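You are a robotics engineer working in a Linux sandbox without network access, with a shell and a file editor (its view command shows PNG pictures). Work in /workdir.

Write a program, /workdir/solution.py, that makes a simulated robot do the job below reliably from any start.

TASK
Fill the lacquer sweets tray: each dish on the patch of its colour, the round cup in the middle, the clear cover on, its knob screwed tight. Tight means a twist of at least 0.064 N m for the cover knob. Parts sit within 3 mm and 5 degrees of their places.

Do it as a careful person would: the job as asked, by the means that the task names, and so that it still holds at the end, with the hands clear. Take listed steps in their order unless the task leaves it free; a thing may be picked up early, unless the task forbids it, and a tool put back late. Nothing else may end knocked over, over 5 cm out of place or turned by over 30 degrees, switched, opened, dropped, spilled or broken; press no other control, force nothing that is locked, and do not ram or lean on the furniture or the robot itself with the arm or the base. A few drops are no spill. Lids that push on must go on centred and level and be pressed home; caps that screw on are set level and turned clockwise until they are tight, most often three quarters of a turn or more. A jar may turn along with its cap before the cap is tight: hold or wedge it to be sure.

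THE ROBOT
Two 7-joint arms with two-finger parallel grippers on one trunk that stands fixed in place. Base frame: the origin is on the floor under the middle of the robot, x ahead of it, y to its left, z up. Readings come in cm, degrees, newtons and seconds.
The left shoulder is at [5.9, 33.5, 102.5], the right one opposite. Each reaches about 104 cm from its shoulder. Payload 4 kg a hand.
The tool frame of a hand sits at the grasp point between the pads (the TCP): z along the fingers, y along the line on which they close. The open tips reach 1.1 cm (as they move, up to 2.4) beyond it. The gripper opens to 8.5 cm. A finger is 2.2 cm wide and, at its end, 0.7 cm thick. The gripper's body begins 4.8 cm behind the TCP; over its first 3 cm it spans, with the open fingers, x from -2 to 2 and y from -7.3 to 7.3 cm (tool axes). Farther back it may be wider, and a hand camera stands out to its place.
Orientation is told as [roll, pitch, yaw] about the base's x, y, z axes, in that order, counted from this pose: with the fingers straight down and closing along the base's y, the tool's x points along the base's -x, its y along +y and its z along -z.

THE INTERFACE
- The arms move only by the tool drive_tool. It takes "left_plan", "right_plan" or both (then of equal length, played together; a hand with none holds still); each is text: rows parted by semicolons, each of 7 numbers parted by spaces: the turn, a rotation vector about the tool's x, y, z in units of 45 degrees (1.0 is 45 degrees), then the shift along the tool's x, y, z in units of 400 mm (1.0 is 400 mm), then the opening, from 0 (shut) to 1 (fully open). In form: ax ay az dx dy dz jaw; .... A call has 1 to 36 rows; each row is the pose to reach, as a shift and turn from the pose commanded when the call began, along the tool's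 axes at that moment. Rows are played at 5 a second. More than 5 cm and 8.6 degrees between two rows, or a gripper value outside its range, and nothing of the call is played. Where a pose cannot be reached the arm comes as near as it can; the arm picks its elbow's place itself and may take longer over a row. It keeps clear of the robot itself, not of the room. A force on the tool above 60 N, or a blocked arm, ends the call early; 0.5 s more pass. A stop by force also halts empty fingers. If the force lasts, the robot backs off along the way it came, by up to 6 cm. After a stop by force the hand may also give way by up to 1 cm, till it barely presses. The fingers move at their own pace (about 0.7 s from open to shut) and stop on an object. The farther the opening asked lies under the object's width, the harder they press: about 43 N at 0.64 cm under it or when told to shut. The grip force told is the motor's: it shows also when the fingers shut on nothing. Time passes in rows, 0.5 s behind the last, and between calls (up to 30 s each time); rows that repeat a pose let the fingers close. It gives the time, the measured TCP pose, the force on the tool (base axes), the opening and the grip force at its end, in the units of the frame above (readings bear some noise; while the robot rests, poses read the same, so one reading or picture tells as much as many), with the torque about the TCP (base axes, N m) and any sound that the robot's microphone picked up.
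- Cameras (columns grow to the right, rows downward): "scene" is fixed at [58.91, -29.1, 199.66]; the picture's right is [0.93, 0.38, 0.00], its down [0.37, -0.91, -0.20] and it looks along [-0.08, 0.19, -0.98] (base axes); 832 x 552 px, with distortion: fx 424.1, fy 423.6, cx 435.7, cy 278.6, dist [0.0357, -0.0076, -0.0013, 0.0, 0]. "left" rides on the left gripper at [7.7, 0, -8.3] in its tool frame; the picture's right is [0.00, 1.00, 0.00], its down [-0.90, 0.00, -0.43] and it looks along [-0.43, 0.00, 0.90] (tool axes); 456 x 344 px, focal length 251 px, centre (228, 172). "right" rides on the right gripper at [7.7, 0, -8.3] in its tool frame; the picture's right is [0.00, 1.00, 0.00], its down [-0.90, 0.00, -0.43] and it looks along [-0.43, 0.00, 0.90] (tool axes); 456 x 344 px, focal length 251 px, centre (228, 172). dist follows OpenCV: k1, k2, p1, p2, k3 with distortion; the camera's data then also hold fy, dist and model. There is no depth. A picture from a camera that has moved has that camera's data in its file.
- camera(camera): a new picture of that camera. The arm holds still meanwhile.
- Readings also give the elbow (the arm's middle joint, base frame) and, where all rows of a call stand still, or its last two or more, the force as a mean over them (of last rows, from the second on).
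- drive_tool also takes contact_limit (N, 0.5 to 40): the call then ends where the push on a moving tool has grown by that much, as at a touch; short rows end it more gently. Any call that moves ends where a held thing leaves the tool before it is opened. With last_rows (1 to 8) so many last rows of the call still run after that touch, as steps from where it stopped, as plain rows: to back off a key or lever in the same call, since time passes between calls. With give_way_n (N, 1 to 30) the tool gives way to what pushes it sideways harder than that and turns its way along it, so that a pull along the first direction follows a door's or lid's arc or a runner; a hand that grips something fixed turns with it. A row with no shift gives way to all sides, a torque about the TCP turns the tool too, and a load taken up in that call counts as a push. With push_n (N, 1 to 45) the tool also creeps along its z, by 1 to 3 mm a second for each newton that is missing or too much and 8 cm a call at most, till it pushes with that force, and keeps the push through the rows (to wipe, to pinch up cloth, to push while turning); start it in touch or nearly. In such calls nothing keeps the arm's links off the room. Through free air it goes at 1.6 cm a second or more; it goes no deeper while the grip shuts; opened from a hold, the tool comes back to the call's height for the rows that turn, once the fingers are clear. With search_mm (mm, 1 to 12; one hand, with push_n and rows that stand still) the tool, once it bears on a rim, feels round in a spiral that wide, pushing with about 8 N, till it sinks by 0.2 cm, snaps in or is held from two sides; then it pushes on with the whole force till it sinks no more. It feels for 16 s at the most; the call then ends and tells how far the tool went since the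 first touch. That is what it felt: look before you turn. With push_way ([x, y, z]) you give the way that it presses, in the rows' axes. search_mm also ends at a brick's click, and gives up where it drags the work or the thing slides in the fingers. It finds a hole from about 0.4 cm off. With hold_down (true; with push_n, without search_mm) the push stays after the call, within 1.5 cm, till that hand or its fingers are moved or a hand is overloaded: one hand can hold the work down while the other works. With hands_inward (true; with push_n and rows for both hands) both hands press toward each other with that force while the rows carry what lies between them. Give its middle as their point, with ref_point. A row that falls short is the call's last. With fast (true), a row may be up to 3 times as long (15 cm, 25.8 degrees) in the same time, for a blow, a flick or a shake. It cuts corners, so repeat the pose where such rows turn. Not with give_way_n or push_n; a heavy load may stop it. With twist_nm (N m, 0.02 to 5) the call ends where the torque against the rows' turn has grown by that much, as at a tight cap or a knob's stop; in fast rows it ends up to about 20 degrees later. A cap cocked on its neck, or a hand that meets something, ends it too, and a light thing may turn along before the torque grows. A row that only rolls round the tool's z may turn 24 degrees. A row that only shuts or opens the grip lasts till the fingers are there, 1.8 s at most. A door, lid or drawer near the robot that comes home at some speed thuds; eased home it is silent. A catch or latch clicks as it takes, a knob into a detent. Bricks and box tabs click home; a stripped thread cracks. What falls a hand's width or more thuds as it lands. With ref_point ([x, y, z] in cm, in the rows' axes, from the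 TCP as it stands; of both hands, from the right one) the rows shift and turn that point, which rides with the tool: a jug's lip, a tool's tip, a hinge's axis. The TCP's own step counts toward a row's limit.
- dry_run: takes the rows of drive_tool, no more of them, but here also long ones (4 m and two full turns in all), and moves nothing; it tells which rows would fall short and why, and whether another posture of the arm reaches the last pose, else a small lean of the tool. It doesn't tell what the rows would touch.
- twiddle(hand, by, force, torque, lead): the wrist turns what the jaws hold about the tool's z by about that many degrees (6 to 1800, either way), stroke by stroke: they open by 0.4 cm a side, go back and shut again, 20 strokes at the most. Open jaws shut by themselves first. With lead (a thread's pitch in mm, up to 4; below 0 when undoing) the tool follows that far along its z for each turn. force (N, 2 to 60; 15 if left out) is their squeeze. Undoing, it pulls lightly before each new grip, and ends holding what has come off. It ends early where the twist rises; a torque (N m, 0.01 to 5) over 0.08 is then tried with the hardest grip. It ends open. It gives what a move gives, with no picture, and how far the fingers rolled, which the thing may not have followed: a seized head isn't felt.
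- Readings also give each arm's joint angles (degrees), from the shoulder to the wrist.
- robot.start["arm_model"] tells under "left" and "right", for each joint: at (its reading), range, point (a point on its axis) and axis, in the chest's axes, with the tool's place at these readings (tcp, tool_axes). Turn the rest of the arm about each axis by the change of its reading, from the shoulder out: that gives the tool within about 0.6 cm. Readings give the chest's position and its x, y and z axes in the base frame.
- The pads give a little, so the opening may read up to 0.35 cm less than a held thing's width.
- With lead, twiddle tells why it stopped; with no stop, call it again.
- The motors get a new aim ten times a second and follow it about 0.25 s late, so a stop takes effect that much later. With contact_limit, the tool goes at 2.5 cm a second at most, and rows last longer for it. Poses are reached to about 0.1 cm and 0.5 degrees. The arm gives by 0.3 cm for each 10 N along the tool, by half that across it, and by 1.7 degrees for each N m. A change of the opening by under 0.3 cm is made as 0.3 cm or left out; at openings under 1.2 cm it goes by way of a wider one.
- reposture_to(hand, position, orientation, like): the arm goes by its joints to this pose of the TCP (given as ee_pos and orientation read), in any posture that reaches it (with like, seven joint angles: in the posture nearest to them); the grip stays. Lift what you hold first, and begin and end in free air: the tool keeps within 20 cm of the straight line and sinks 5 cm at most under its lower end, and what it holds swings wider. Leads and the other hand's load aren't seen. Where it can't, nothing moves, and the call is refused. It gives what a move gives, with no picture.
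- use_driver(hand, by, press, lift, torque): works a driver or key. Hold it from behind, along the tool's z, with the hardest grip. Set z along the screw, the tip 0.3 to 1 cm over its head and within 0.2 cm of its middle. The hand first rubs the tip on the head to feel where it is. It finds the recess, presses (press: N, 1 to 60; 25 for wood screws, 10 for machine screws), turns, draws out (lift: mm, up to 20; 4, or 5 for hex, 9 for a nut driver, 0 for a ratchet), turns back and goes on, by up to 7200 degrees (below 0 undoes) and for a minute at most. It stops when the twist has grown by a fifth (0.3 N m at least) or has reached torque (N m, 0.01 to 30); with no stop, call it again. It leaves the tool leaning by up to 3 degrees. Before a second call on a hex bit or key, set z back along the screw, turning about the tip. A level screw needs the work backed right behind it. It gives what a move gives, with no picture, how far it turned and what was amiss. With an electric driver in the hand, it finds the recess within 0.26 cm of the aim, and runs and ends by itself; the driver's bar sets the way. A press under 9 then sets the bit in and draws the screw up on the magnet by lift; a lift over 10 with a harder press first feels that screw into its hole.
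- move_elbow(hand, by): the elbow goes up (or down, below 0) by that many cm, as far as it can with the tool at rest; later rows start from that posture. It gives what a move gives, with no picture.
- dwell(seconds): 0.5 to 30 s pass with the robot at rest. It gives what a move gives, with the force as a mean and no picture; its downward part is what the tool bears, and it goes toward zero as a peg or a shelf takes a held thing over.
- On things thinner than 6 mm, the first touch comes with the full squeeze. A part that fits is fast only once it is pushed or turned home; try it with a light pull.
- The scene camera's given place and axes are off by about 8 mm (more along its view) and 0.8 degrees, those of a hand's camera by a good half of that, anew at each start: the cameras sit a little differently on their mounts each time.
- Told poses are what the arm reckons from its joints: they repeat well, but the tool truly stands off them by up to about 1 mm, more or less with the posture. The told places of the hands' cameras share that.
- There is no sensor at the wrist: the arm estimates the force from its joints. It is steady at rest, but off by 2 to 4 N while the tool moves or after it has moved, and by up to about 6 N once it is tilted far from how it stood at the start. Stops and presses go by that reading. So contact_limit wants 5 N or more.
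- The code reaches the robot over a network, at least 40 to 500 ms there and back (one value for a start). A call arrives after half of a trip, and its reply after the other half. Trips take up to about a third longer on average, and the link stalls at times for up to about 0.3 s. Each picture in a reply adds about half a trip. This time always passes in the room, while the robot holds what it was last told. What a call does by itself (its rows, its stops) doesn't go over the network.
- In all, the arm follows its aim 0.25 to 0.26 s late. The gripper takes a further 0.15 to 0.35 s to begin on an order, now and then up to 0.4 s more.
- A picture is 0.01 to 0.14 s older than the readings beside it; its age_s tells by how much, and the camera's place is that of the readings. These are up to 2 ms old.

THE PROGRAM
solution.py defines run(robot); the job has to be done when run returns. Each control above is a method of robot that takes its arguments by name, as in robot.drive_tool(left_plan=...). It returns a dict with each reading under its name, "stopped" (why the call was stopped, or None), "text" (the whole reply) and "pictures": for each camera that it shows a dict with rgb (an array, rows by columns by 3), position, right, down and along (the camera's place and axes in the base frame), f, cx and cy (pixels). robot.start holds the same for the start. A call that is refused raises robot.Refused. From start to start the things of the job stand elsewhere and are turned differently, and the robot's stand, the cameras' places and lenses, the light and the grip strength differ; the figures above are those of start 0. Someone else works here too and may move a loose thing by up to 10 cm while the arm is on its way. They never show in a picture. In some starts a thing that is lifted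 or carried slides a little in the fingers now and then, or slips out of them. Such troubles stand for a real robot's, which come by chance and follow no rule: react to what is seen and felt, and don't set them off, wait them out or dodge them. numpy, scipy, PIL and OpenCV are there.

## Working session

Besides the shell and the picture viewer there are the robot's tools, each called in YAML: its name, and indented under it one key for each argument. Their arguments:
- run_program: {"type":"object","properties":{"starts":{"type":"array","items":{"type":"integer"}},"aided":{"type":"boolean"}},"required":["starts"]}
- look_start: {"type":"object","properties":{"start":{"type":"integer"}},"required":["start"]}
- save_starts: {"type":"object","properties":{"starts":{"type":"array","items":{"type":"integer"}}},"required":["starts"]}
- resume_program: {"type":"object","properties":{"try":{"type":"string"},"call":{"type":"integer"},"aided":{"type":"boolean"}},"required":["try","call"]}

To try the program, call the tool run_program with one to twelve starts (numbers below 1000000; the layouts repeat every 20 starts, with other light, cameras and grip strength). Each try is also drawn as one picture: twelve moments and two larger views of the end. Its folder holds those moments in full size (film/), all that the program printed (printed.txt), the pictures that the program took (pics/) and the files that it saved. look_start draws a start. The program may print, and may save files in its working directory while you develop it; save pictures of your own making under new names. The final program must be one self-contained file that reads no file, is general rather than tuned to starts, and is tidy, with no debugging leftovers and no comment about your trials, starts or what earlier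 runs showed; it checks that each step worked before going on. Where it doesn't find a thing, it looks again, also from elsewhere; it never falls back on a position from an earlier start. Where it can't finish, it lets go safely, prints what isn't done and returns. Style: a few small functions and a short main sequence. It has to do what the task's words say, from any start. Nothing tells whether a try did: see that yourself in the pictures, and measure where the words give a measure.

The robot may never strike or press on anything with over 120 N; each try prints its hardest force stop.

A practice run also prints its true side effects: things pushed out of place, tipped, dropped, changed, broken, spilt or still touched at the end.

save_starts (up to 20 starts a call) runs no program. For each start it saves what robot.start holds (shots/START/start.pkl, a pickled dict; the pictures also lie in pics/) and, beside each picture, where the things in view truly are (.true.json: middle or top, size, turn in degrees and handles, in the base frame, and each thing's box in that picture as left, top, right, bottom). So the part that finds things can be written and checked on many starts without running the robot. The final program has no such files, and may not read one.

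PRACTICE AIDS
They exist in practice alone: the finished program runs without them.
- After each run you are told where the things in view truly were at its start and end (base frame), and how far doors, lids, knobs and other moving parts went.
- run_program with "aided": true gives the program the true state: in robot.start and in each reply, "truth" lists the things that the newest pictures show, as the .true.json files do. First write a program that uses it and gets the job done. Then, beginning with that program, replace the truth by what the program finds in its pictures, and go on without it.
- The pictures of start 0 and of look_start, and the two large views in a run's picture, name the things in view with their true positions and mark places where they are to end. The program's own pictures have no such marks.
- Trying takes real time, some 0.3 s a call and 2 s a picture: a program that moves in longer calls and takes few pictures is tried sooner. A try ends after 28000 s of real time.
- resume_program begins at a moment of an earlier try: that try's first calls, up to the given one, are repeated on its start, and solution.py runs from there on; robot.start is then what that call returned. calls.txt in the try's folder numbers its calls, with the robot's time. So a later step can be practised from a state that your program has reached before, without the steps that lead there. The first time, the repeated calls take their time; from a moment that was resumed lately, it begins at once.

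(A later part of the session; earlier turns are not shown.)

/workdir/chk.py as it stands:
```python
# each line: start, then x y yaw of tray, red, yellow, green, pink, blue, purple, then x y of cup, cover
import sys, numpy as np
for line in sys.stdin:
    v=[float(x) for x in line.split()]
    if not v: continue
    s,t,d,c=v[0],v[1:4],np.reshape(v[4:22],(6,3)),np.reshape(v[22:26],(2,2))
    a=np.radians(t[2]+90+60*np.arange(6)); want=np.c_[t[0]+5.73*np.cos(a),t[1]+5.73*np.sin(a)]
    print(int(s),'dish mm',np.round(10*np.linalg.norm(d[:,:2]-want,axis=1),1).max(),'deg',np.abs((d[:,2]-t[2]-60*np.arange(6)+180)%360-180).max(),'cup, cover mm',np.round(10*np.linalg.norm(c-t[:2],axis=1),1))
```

run_program:
  starts: [145,146,147,148,149,150,151,152,161,166]

```text
start 145: the program ran to its end; ended at 639 s after 305 calls; force stops 0; side effects: none; picture: runs/076_start145/film.png
truly, at the start (base frame, cm): lacquer sweets tray middle [57.9, 1.5, 83.0], turned -88.0 degrees; red sweets dish middle [62.3, 19.5, 83.5], turned 46.0 degrees; yellow sweets dish middle [53.4, 38.5, 83.5], turned 50.0 degrees; green sweets dish middle [69.6, -18.5, 83.5], turned -94.0 degrees; pink sweets dish middle [49.9, 18.3, 83.5], turned -5.0 degrees; blue sweets dish middle [72.0, 29.8, 83.5], turned 90.0 degrees; purple sweets dish middle [58.7, -16.4, 83.5], turned 159.0 degrees; round sweets cup middle [60.4, -25.7, 84.2], turned -73.0 degrees; clear tray cover middle [55.5, -42.8, 85.0], turned -159.0 degrees; cover knob middle [52.9, -25.4, 83.5], turned 178.0 degrees; pestle middle [78.0, 15.0, 90.0], turned -90.0 degrees
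truly, at the end (base frame, cm): lacquer sweets tray middle [58.3, 1.4, 83.0], turned -88.0 degrees; red sweets dish middle [63.9, 1.6, 84.3], turned -88.0 degrees; yellow sweets dish middle [61.0, 6.4, 84.3], turned -29.0 degrees; green sweets dish middle [55.3, 6.3, 84.3], turned 32.0 degrees; pink sweets dish middle [52.6, 1.3, 84.3], turned 92.0 degrees; blue sweets dish middle [55.5, -3.6, 84.3], turned 152.0 degrees; purple sweets dish middle [61.2, -3.4, 84.3], turned -148.0 degrees; round sweets cup middle [58.3, 1.4, 85.0], turned -47.0 degrees; clear tray cover middle [58.4, 1.5, 85.8], turned -111.0 degrees; cover knob middle [58.4, 1.5, 89.6], turned -154.0 degrees; lime middle [78.0, -47.0, 84.0], turned -80.0 degrees; tea cup middle [78.0, 45.0, 84.1], turned -86.0 degrees
truly, parts that move: citrus press ram slides from 0 (shut) to 70 (open) mm: 0 at the start, 0 to 0 on the way, 0 at the end
Done: the tray is filled and covered, and the knob bore a twist of 0.26 N m.

start 146: the program ran to its end; ended at 891 s after 370 calls; force stops 0; side effects: none; picture: runs/076_start146/film.png
truly, at the start (base frame, cm): lacquer sweets tray middle [62.9, 13.1, 83.0], turned 88.0 degrees; red sweets dish middle [66.6, 32.5, 83.5], turned -22.0 degrees; yellow sweets dish middle [51.7, 41.1, 83.5], turned -50.0 degrees; green sweets dish middle [68.6, -3.2, 83.5], turned 5.0 degrees; pink sweets dish middle [52.5, 30.3, 83.5], turned 168.0 degrees; blue sweets dish middle [63.6, 45.4, 83.5], turned 71.0 degrees; purple sweets dish middle [51.7, -4.9, 83.5], turned 45.0 degrees; round sweets cup middle [65.5, -15.5, 84.2], turned -90.0 degrees; clear tray cover middle [58.4, -32.3, 85.0], turned -23.0 degrees; cover knob middle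 [60.5, -8.8, 83.5], turned 68.0 degrees
truly, at the end (base frame, cm): lacquer sweets tray middle [63.0, 13.1, 83.0], turned 88.0 degrees; red sweets dish middle [57.4, 13.3, 84.3], turned 88.0 degrees; yellow sweets dish middle [60.0, 8.2, 84.3], turned 148.0 degrees; green sweets dish middle [65.7, 8.1, 84.3], turned -152.0 degrees; pink sweets dish middle [68.8, 12.8, 84.3], turned -92.0 degrees; blue sweets dish middle [66.1, 17.9, 84.3], turned -32.0 degrees; purple sweets dish middle [60.5, 18.1, 84.3], turned 28.0 degrees; round sweets cup middle [63.1, 13.1, 85.0], turned -60.0 degrees; clear tray cover middle [63.2, 13.1, 85.8], turned -5.0 degrees; cover knob middle [63.2, 13.1, 89.6], turned 64.0 degrees
Trouble: the cover slipped out of the fingers
Done: the tray is filled and covered, and the knob bore a twist of 0.44 N m.

start 147: the program ran to its end; ended at 684 s after 301 calls; force stops 0; side effects: none; picture: runs/076_start147/film.png
truly, at the start (base frame, cm): lacquer sweets tray middle [55.9, 4.1, 83.0], turned -1.0 degrees; red sweets dish middle [61.7, 25.7, 83.5], turned -75.0 degrees; yellow sweets dish middle [51.4, 36.0, 83.5], turned -79.0 degrees; green sweets dish middle [68.5, -12.2, 83.5], turned 94.0 degrees; pink sweets dish middle [51.0, 22.2, 83.5], turned -42.0 degrees; blue sweets dish middle [62.5, 39.0, 83.5], turned -152.0 degrees; purple sweets dish middle [54.3, -14.2, 83.5], turned 137.0 degrees; round sweets cup middle [65.6, -21.9, 84.2], turned -177.0 degrees; clear tray cover middle [61.2, -40.9, 85.0], turned -85.0 degrees; cover knob middle [57.3, -25.8, 83.5], turned -164.0 degrees; pestle middle [78.0, 15.0, 90.0], turned -90.0 degrees
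truly, at the end (base frame, cm): lacquer sweets tray middle [56.0, 4.1, 83.0], turned -1.0 degrees; red sweets dish middle [56.2, 9.8, 84.3], turned -1.0 degrees; yellow sweets dish middle [51.1, 7.0, 84.3], turned 59.0 degrees; green sweets dish middle [51.0, 1.3, 84.3], turned 119.0 degrees; pink sweets dish middle [55.9, -1.6, 84.3], turned 179.0 degrees; blue sweets dish middle [60.9, 1.1, 84.3], turned -121.0 degrees; purple sweets dish middle [61.0, 6.9, 84.3], turned -61.0 degrees; round sweets cup middle [55.9, 4.0, 85.0], turned -160.0 degrees; clear tray cover middle [56.1, 4.0, 85.8], turned -56.0 degrees; cover knob middle [56.1, 4.0, 89.6], turned -108.0 degrees; lime middle [78.0, -47.0, 84.0], turned -80.0 degrees; tea cup middle [78.0, 45.0, 84.1], turned -86.0 degrees
Done: the tray is filled and covered, and the knob bore a twist of 0.43 N m.

start 148: the program ran to its end; ended at 626 s after 294 calls; force stops 0; side effects: none; picture: runs/076_start148/film.png
truly, at the start (base frame, cm): lacquer sweets tray middle [44.0, 2.2, 83.0], turned -86.0 degrees; red sweets dish middle [53.9, 21.2, 83.5], turned 135.0 degrees; yellow sweets dish middle [38.0, 43.0, 83.5], turned 108.0 degrees; green sweets dish middle [54.1, -14.8, 83.5], turned -18.0 degrees; pink sweets dish middle [37.6, 19.5, 83.5], turned 49.0 degrees; blue sweets dish middle [52.4, 38.2, 83.5], turned 140.0 degrees; purple sweets dish middle [41.2, -17.4, 83.5], turned 21.0 degrees; round sweets cup middle [52.0, -25.6, 84.2], turned 54.0 degrees; clear tray cover middle [45.9, -42.6, 85.0], turned 82.0 degrees; cover knob middle [41.0, -25.2, 83.5], turned -100.0 degrees; pestle middle [63.0, 15.0, 90.0], turned -90.0 degrees; stone mortar middle [68.0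, 3.0, 86.3], turned -90.0 degrees; juice glass middle [65.0, 37.0, 86.0], turned -82.0 degrees; mint bunch middle [67.2, -17.0, 83.6], turned -90.0 degrees; perilla bunch middle [67.2, -23.5, 83.6], turned -90.0 degrees; tea cup middle [63.0, 45.0, 84.1], turned -86.0 degrees
truly, at the end (base frame, cm): lacquer sweets tray middle [44.0, 2.1, 83.0], turned -87.0 degrees; red sweets dish middle [49.7, 2.4, 84.3], turned -87.0 degrees; yellow sweets dish middle [46.5, 7.1, 84.3], turned -27.0 degrees; green sweets dish middle [40.9, 6.9, 84.3], turned 34.0 degrees; pink sweets dish middle [38.3, 1.6, 84.3], turned 94.0 degrees; blue sweets dish middle [41.5, -3.1, 84.3], turned 153.0 degrees; purple sweets dish middle [47.1, -2.7, 84.3], turned -146.0 degrees; round sweets cup middle [44.0, 2.1, 85.0], turned 87.0 degrees; clear tray cover middle [44.1, 2.0, 85.8], turned 118.0 degrees; cover knob middle [44.1, 2.0, 89.6], turned -87.0 degrees; tea cup middle [63.0, 45.0, 84.1], turned -86.0 degrees; lime middle [63.0, -47.0, 84.0], turned -80.0 degrees; tea cup middle [63.0, 52.0, 84.1], turned -98.0 degrees; juice glass middle [65.0, 37.0, 86.0], turned -82.0 degrees; sponge middle [65.0, -38.0, 83.6]; measuring cup middle [65.0, 62.0, 85.9], turned -101.0 degrees
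Done: the tray is filled and covered, and the knob bore a twist of 0.39 N m.

start 149: the program ran to its end; ended at 672 s after 340 calls; force stops 0; side effects: none; picture: runs/076_start149/film.png
truly, at the start (base frame, cm): lacquer sweets tray middle [48.3, -2.3, 83.0], turned -85.0 degrees; red sweets dish middle [53.6, 19.0, 83.5], turned -104.0 degrees; yellow sweets dish middle [35.7, 30.6, 83.5], turned 123.0 degrees; green sweets dish middle [50.3, -19.6, 83.5], turned -70.0 degrees; pink sweets dish middle [37.3, 18.0, 83.5], turned -52.0 degrees; blue sweets dish middle [47.3, 31.4, 83.5], turned -62.0 degrees; purple sweets dish middle [40.0, -28.1, 83.5], turned -91.0 degrees; round sweets cup middle [50.7, -29.2, 84.2], turned -5.0 degrees; clear tray cover middle [46.3, -47.9, 85.0], turned 162.0 degrees; cover knob middle [32.8, -23.5, 83.5], turned -150.0 degrees; pestle middle [63.0, 10.0, 90.0], turned -90.0 degrees; stone mortar middle [68.0, -2.0, 86.3], turned -90.0 degrees; juice glass middle [65.0, 32.0, 86.0], turned -82.0 degrees; mint bunch middle [67.2, -22.0, 83.6], turned -90.0 degrees; perilla bunch middle [67.2, -28.5, 83.6], turned -90.0 degrees; citrus press ram middle [85.2, 18.0, 107.3], slid to 0.0 (shut 0.0, open 7.0)
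truly, at the end (base frame, cm): lacquer sweets tray middle [48.4, -2.2, 83.0], turned -85.0 degrees; red sweets dish middle [54.1, -1.7, 84.3], turned -85.0 degrees; yellow sweets dish middle [50.9, 3.0, 84.3], turned -25.0 degrees; green sweets dish middle [45.2, 2.5, 84.3], turned 34.0 degrees; pink sweets dish middle [42.8, -2.7, 84.3], turned 95.0 degrees; blue sweets dish middle [46.1, -7.3, 84.3], turned 155.0 degrees; purple sweets dish middle [51.8, -6.8, 84.3], turned -145.0 degrees; round sweets cup middle [48.4, -2.2, 85.0], turned 26.0 degrees; clear tray cover middle [48.5, -2.0, 85.8], turned -145.0 degrees; cover knob middle [48.5, -2.0, 89.6], turned -142.0 degrees; tea cup middle [63.0, 40.0, 84.1], turned -86.0 degrees; lime middle [63.0, -52.0, 84.0], turned -80.0 degrees; sponge middle [65.0, -43.0, 83.6]; juice glass middle [65.0, 32.0, 86.0], turned -82.0 degrees; kumquat middle [71.0, -52.0, 83.4], turned -93.0 degrees; perilla bunch middle [67.2, -28.5, 83.6], turned -90.0 degrees
truly, parts that move: citrus press ram slides from 0 (shut) to 70 (open) mm: 0 at the start, 0 to 0 on the way, 0 at the end
Trouble: the green dish slipped out of the fingers
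Done: the tray is filled and covered, and the knob bore a twist of 0.22 N m.

start 150: the program ran to its end; ended at 653 s after 316 calls; force stops 0; side effects: none; picture: runs/076_start150/film.png
truly, at the start (base frame, cm): lacquer sweets tray middle [44.6, 13.6, 83.0], turned -87.0 degrees; red sweets dish middle [52.5, 31.1, 83.5], turned -4.0 degrees; yellow sweets dish middle [38.3, 49.0, 83.5], turned 70.0 degrees; green sweets dish middle [54.4, -2.4, 83.5], turned 177.0 degrees; pink sweets dish middle [41.3, 31.7, 83.5], turned 152.0 degrees; blue sweets dish middle [51.9, 46.5, 83.5], turned 92.0 degrees; purple sweets dish middle [36.3, -2.4, 83.5], turned 176.0 degrees; round sweets cup middle [48.2, -13.5, 84.2], turned -106.0 degrees; clear tray cover middle [45.5, -31.5, 85.0], turned -11.0 degrees; cover knob middle [35.1, -14.1, 83.5], turned 145.0 degrees; juice glass middle [65.0, 47.0, 86.0], turned -82.0 degrees; tea cup middle [63.0, 55.0, 84.1], turned -86.0 degrees; pestle middle [63.0, 25.0, 90.0], turned -90.0 degrees; tea cup middle [63.0, 62.0, 84.1], turned -98.0 degrees; citrus press ram middle [85.2, 33.0, 107.3], slid to 0.0 (shut 0.0, open 7.0); measuring cup middle [65.0, 72.0, 85.9], turned -101.0 degrees
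truly, at the end (base frame, cm): lacquer sweets tray middle [44.8, 13.6, 83.0], turned -87.0 degrees; red sweets dish middle [50.5, 13.9, 84.3], turned -87.0 degrees; yellow sweets dish middle [47.4, 18.7, 84.3], turned -27.0 degrees; green sweets dish middle [41.7, 18.4, 84.3], turned 32.0 degrees; pink sweets dish middle [39.1, 13.3, 84.3], turned 92.0 degrees; blue sweets dish middle [42.2, 8.5, 84.3], turned 153.0 degrees; purple sweets dish middle [47.9, 8.8, 84.3], turned -147.0 degrees; round sweets cup middle [44.8, 13.6, 85.0], turned -90.0 degrees; clear tray cover middle [44.9, 13.6, 85.8], turned 28.0 degrees; cover knob middle [44.9, 13.6, 89.6], turned 147.0 degrees; juice glass middle [65.0, 47.0, 86.0], turned -82.0 degrees; lime middle [63.0, -37.0, 84.0], turned -80.0 degrees; tea cup middle [63.0, 55.0, 84.1], turned -86.0 degrees; pestle middle [63.0, 25.0, 90.0], turned -90.0 degrees; tea cup middle [63.0, 62.0, 84.1], turned -98.0 degrees; sponge middle [65.0, -28.0, 83.6]
truly, parts that move: citrus press ram slides from 0 (shut) to 70 (open) mm: 0 at the start, 0 to 0 on the way, 0 at the end
Done: the tray is filled and covered, and the knob bore a twist of 0.28 N m.

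start 151: the program ran to its end; ended at 659 s after 309 calls; force stops 0; side effects: none; picture: runs/076_start151/film.png
truly, at the start (base frame, cm): lacquer sweets tray middle [57.4, -1.5, 83.0], turned -94.0 degrees; red sweets dish middle [58.3, 15.3, 83.5], turned -100.0 degrees; yellow sweets dish middle [47.5, 30.9, 83.5], turned -138.0 degrees; green sweets dish middle [58.4, -19.3, 83.5], turned -18.0 degrees; pink sweets dish middle [46.0, 13.8, 83.5], turned -10.0 degrees; blue sweets dish middle [68.7, 21.7, 83.5], turned -54.0 degrees; purple sweets dish middle [45.9, -19.2, 83.5], turned -98.0 degrees; round sweets cup middle [63.2, -30.4, 84.2], turned -91.0 degrees; clear tray cover middle [54.9, -49.0, 85.0], turned -37.0 degrees; cover knob middle [55.0, -29.7, 83.5], turned -147.0 degrees; pestle middle [73.0, 10.0, 90.0], turned -90.0 degrees; juice glass middle [75.0, 32.0, 86.0], turned -82.0 degrees; mint bunch middle [77.2, -22.0, 83.6], turned -90.0 degrees
truly, at the end (base frame, cm): lacquer sweets tray middle [57.5, -1.4, 83.0], turned -95.0 degrees; red sweets dish middle [63.2, -1.8, 84.3], turned -95.0 degrees; yellow sweets dish middle [60.8, 3.3, 84.3], turned -34.0 degrees; green sweets dish middle [55.0, 3.8, 84.3], turned 26.0 degrees; pink sweets dish middle [51.8, -1.0, 84.3], turned 86.0 degrees; blue sweets dish middle [54.3, -6.1, 84.3], turned 146.0 degrees; purple sweets dish middle [59.9, -6.5, 84.3], turned -155.0 degrees; round sweets cup middle [57.5, -1.4, 85.0], turned -65.0 degrees; clear tray cover middle [57.6, -1.3, 85.8], turned -6.0 degrees; cover knob middle [57.6, -1.3, 89.6], turned -143.0 degrees; tea cup middle [73.0, 47.0, 84.1], turned -98.0 degrees; tea cup middle [73.0, 40.0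, 84.1], turned -86.0 degrees; lime middle [73.0, -52.0, 84.0], turned -80.0 degrees; sponge middle [75.0, -43.0, 83.6]; juice glass middle [75.0, 32.0, 86.0], turned -82.0 degrees
Done: the tray is filled and covered, and the knob bore a twist of 0.34 N m.

start 152: the program ran to its end; ended at 756 s after 313 calls; force stops 0; side effects: none; picture: runs/076_start152/film.png
truly, at the start (base frame, cm): lacquer sweets tray middle [45.8, 3.0, 83.0], turned -89.0 degrees; red sweets dish middle [49.8, 21.8, 83.5], turned 134.0 degrees; yellow sweets dish middle [48.7, 43.1, 83.5], turned -21.0 degrees; green sweets dish middle [45.4, -16.0, 83.5], turned -120.0 degrees; pink sweets dish middle [36.8, 21.1, 83.5], turned 0.0 degrees; blue sweets dish middle [43.2, 32.5, 83.5], turned 1.0 degrees; purple sweets dish middle [34.4, -14.6, 83.5], turned -58.0 degrees; round sweets cup middle [50.5, -25.5, 84.2], turned -90.0 degrees; clear tray cover middle [44.6, -42.3, 85.0], turned 73.0 degrees; cover knob middle [34.2, -23.9, 83.5], turned 90.0 degrees; pestle middle [63.0, 15.0, 90.0], turned -90.0 degrees; juice glass middle [65.0, 37.0, 86.0], turned -82.0 degrees; stone mortar middle [68.0, 3.0, 86.3], turned -90.0 degrees; tea cup middle [63.0, 45.0, 84.1], turned -86.0 degrees
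truly, at the end (base frame, cm): lacquer sweets tray middle [45.8, 3.0, 83.0], turned -89.0 degrees; red sweets dish middle [51.6, 3.1, 84.3], turned -89.0 degrees; yellow sweets dish middle [48.7, 7.9, 84.3], turned -29.0 degrees; green sweets dish middle [42.9, 7.9, 84.3], turned 31.0 degrees; pink sweets dish middle [40.1, 2.9, 84.3], turned 91.0 degrees; blue sweets dish middle [43.1, -2.1, 84.3], turned 151.0 degrees; purple sweets dish middle [48.7, -1.8, 84.3], turned -149.0 degrees; round sweets cup middle [45.8, 3.0, 85.0], turned -68.0 degrees; clear tray cover middle [46.0, 2.9, 85.8], turned 123.0 degrees; cover knob middle [46.0, 2.9, 89.6], turned -169.0 degrees; lime middle [63.0, -47.0, 84.0], turned -80.0 degrees; tea cup middle [63.0, 45.0, 84.1], turned -86.0 degrees; tea cup middle [63.0, 52.0, 84.1], turned -98.0 degrees; juice glass middle [65.0, 37.0, 86.0], turned -82.0 degrees; sponge middle [65.0, -38.0, 83.6]; measuring cup middle [65.0, 62.0, 85.9], turned -101.0 degrees
Done: the tray is filled and covered, and the knob bore a twist of 0.33 N m.

start 161: the program ran to its end; ended at 814 s after 365 calls; force stops 0; side effects: none; picture: runs/076_start161/film.png
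truly, at the start (base frame, cm): lacquer sweets tray middle [46.0, 6.7, 83.0], turned -89.0 degrees; red sweets dish middle [48.4, 25.6, 83.5], turned -85.0 degrees; yellow sweets dish middle [40.8, 39.7, 83.5], turned 34.0 degrees; green sweets dish middle [50.5, -9.5, 83.5], turned -73.0 degrees; pink sweets dish middle [37.8, 24.5, 83.5], turned 91.0 degrees; blue sweets dish middle [60.7, 32.0, 83.5], turned 0.0 degrees; purple sweets dish middle [39.4, -12.5, 83.5], turned -105.0 degrees; round sweets cup middle [51.6, -20.2, 84.2], turned 159.0 degrees; clear tray cover middle [44.3, -36.8, 85.0], turned 10.0 degrees; cover knob middle [37.8, -20.8, 83.5], turned -152.0 degrees; pestle middle [63.0, 20.0, 90.0], turned -90.0 degrees; juice glass middle [65.0, 42.0, 86.0], turned -82.0 degrees; mint bunch middle [67.2, -12.0, 83.6], turned -90.0 degrees; perilla bunch middle [67.2, -18.5, 83.6], turned -90.0 degrees; tea cup middle [63.0, 50.0, 84.1], turned -86.0 degrees; sponge middle [65.0, -33.0, 83.6]
truly, at the end (base frame, cm): lacquer sweets tray middle [46.1, 6.7, 83.0], turned -89.0 degrees; red sweets dish middle [51.8, 6.8, 84.3], turned -89.0 degrees; yellow sweets dish middle [48.9, 11.7, 84.3], turned -29.0 degrees; green sweets dish middle [43.2, 11.5, 84.3], turned 33.0 degrees; pink sweets dish middle [40.5, 6.6, 84.3], turned 92.0 degrees; blue sweets dish middle [43.5, 1.7, 84.3], turned 152.0 degrees; purple sweets dish middle [49.1, 1.8, 84.3], turned -149.0 degrees; round sweets cup middle [46.2, 6.7, 85.0], turned -176.0 degrees; clear tray cover middle [46.3, 6.7, 85.8], turned 58.0 degrees; cover knob middle [46.3, 6.7, 89.6], turned -133.0 degrees; lime middle [63.0, -42.0, 84.0], turned -80.0 degrees; juice glass middle [65.0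, 42.0, 86.0], turned -82.0 degrees; tea cup middle [63.0, 50.0, 84.1], turned -86.0 degrees; tea cup middle [63.0, 57.0, 84.1], turned -98.0 degrees; sponge middle [65.0, -33.0, 83.6]; pestle middle [63.0, 20.0, 90.0], turned -90.0 degrees
truly, parts that move: citrus press ram slides from 0 (shut) to 70 (open) mm: 0 at the start, 0 to 0 on the way, 0 at the end
Trouble: the pink dish slipped out of the fingers
Trouble: the red dish slipped out of the fingers
Trouble: the yellow dish slipped out of the fingers
Done: the tray is filled and covered, and the knob bore a twist of 0.22 N m.

start 166: the program ran to its end; ended at 755 s after 367 calls; force stops 0; side effects: none; picture: runs/076_start166/film.png
truly, at the start (base frame, cm): lacquer sweets tray middle [62.9, 13.1, 83.0], turned 88.0 degrees; red sweets dish middle [66.6, 32.5, 83.5], turned -22.0 degrees; yellow sweets dish middle [51.7, 41.1, 83.5], turned -50.0 degrees; green sweets dish middle [68.6, -3.2, 83.5], turned 5.0 degrees; pink sweets dish middle [52.5, 30.3, 83.5], turned 168.0 degrees; blue sweets dish middle [63.6, 45.4, 83.5], turned 71.0 degrees; purple sweets dish middle [51.7, -4.9, 83.5], turned 45.0 degrees; round sweets cup middle [65.5, -15.5, 84.2], turned -90.0 degrees; clear tray cover middle [58.4, -32.3, 85.0], turned -23.0 degrees; cover knob middle [60.5, -8.8, 83.5], turned 68.0 degrees; pestle middle [78.0, 25.0, 90.0], turned -90.0 degrees
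truly, at the end (base frame, cm): lacquer sweets tray middle [62.9, 13.2, 83.0], turned 88.0 degrees; red sweets dish middle [57.3, 13.4, 84.3], turned 88.0 degrees; yellow sweets dish middle [60.0, 8.4, 84.3], turned 148.0 degrees; green sweets dish middle [65.7, 8.2, 84.3], turned -152.0 degrees; pink sweets dish middle [68.7, 13.0, 84.3], turned -92.0 degrees; blue sweets dish middle [65.9, 18.0, 84.3], turned -32.0 degrees; purple sweets dish middle [60.3, 18.2, 84.3], turned 28.0 degrees; round sweets cup middle [63.0, 13.2, 85.0], turned -57.0 degrees; clear tray cover middle [63.1, 13.2, 85.8], turned 17.0 degrees; cover knob middle [63.1, 13.2, 89.6], turned 85.0 degrees
Done: the tray is filled and covered, and the knob bore a twist of 0.36 N m.
```

```bash
cd /workdir && cmp solution.py runs/076_start166/solution.py && cmp solution.py runs/073_start133/solution.py && echo "same file as in both batches" && python chk.py <<'E'
145 58.3 1.4 -88 63.9 1.6 -88 61.0 6.4 -29 55.3 6.3 32 52.6 1.3 92 55.5 -3.6 152 61.2 -3.4 -148 58.3 1.4 58.4 1.5
146 63.0 13.1 88 57.4 13.3 88 60.0 8.2 148 65.7 8.1 -152 68.8 12.8 -92 66.1 17.9 -32 60.5 18.1 28 63.1 13.1 63.2 13.1
147 56.0 4.1 -1 56.2 9.8 -1 51.1 7.0 59 51.0 1.3 119 55.9 -1.6 179 60.9 1.1 -121 61.0 6.9 -61 55.9 4.0 56.1 4.0
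148 44.0 2.1 -87 49.7 2.4 -87 46.5 7.1 -27 40.9 6.9 34 38.3 1.6 94 41.5 -3.1 153 47.1 -2.7 -146 44.0 2.1 44.1 2.0
149 48.4 -2.2 -85 54.1 -1.7 -85 50.9 3.0 -25 45.2 2.5 34 42.8 -2.7 95 46.1 -7.3 155 51.8 -6.8 -145 48.4 -2.2 48.5 -2.0
150 44.8 13.6 -87 50.5 13.9 -87 47.4 18.7 -27 41.7 18.4 32 39.1 13.3 92 42.2 8.5 153 47.9 8.8 -147 44.8 13.6 44.9 13.6
151 57.5 -1.4 -95 63.2 -1.8 -95 60.8 3.3 -34 55.0 3.8 26 51.8 -1.0 86 54.3 -6.1 146 59.9 -6.5 -155 57.5 -1.4 57.6 -1.3
152 45.8 3.0 -89 51.6 3.1 -89 48.7 7.9 -29 42.9 7.9 31 40.1 2.9 91 43.1 -2.1 151 48.7 -1.8 -149 45.8 3.0 46.0 2.9
161 46.1 6.7 -89 51.8 6.8 -89 48.9 11.7 -29 43.2 11.5 33 40.5 6.6 92 43.5 1.7 152 49.1 1.8 -149 46.2 6.7 46.3 6.7
166 62.9 13.2 88 57.3 13.4 88 60.0 8.4 148 65.7 8.2 -152 68.7 13.0 -92 65.9 18.0 -32 60.3 18.2 28 63.0 13.2 63.1 13.2
E
echo "--- troubles in the 22 tries"; grep -h Trouble runs/073_*/printed.txt runs/076_*/printed.txt | sed 's/the [a-z]* dish/a dish/' | sort | uniq -c; echo "tries with slips:"; grep -l slipped runs/073_*/printed.txt runs/076_*/printed.txt | wc -l
echo "--- twists"; grep -ho "twist of [0-9.]*" runs/073_*/printed.txt runs/076_*/printed.txt | sort | sed -n '1p;$p'
echo "--- leftovers"; grep -n -i "truth\|pickle\|open(\|debug\|_LOG\|start [0-9]\|trial\|imwrite\|TODO" solution.py; python -m py_compile solution.py && wc -l solution.py
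```

```text
same file as in both batches
145 dish mm 1.5 deg 1.0 cup, cover mm [0.  1.4]
146 dish mm 2.0 deg 0.0 cup, cover mm [1. 2.]
147 dish mm 1.0 deg 0.0 cup, cover mm [1.4 1.4]
148 dish mm 2.0 deg 1.0 cup, cover mm [0.  1.4]
149 dish mm 1.5 deg 1.0 cup, cover mm [0.  2.2]
150 dish mm 0.2 deg 1.0 cup, cover mm [0. 1.]
151 dish mm 1.0 deg 1.0 cup, cover mm [0.  1.4]
152 dish mm 1.7 deg 0.0 cup, cover mm [0.  2.2]
161 dish mm 1.8 deg 2.0 cup, cover mm [1. 2.]
166 dish mm 1.5 deg 0.0 cup, cover mm [1. 2.]
--- troubles in the 22 tries
     14 Trouble: a dish slipped out of the fingers
      2 Trouble: the cover slipped out of the fingers
      1 Trouble: the cup slipped out of the fingers
      1 Trouble: the fingers did not get round a dish
      1 Trouble: the knob does not take the thread
tries with slips:
8
--- twists
twist of 0.14
twist of 0.45
--- leftovers
1207 solution.py
```

View /workdir/runs/076_start146/film.png

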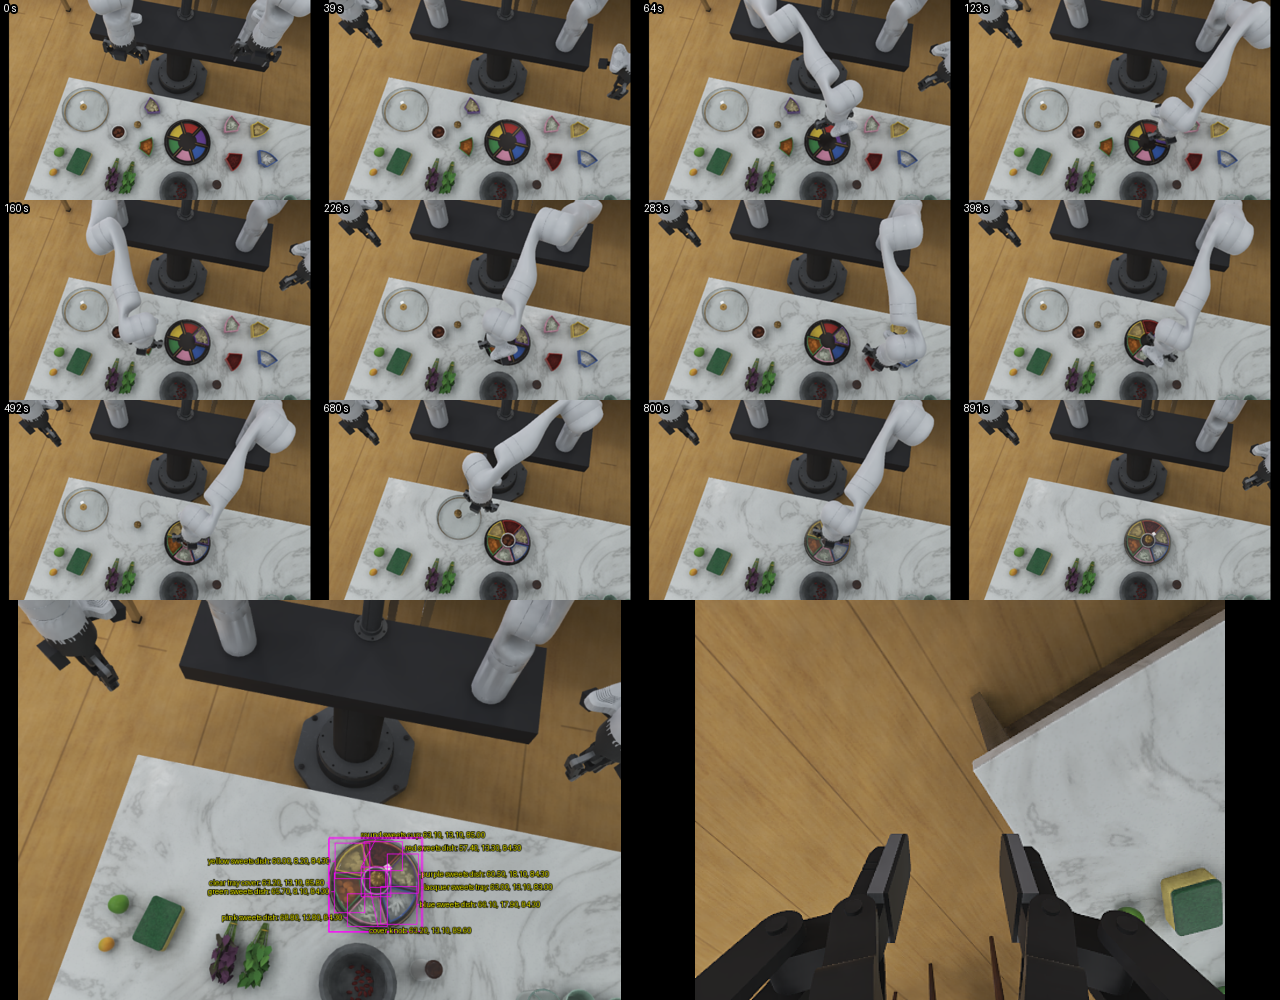

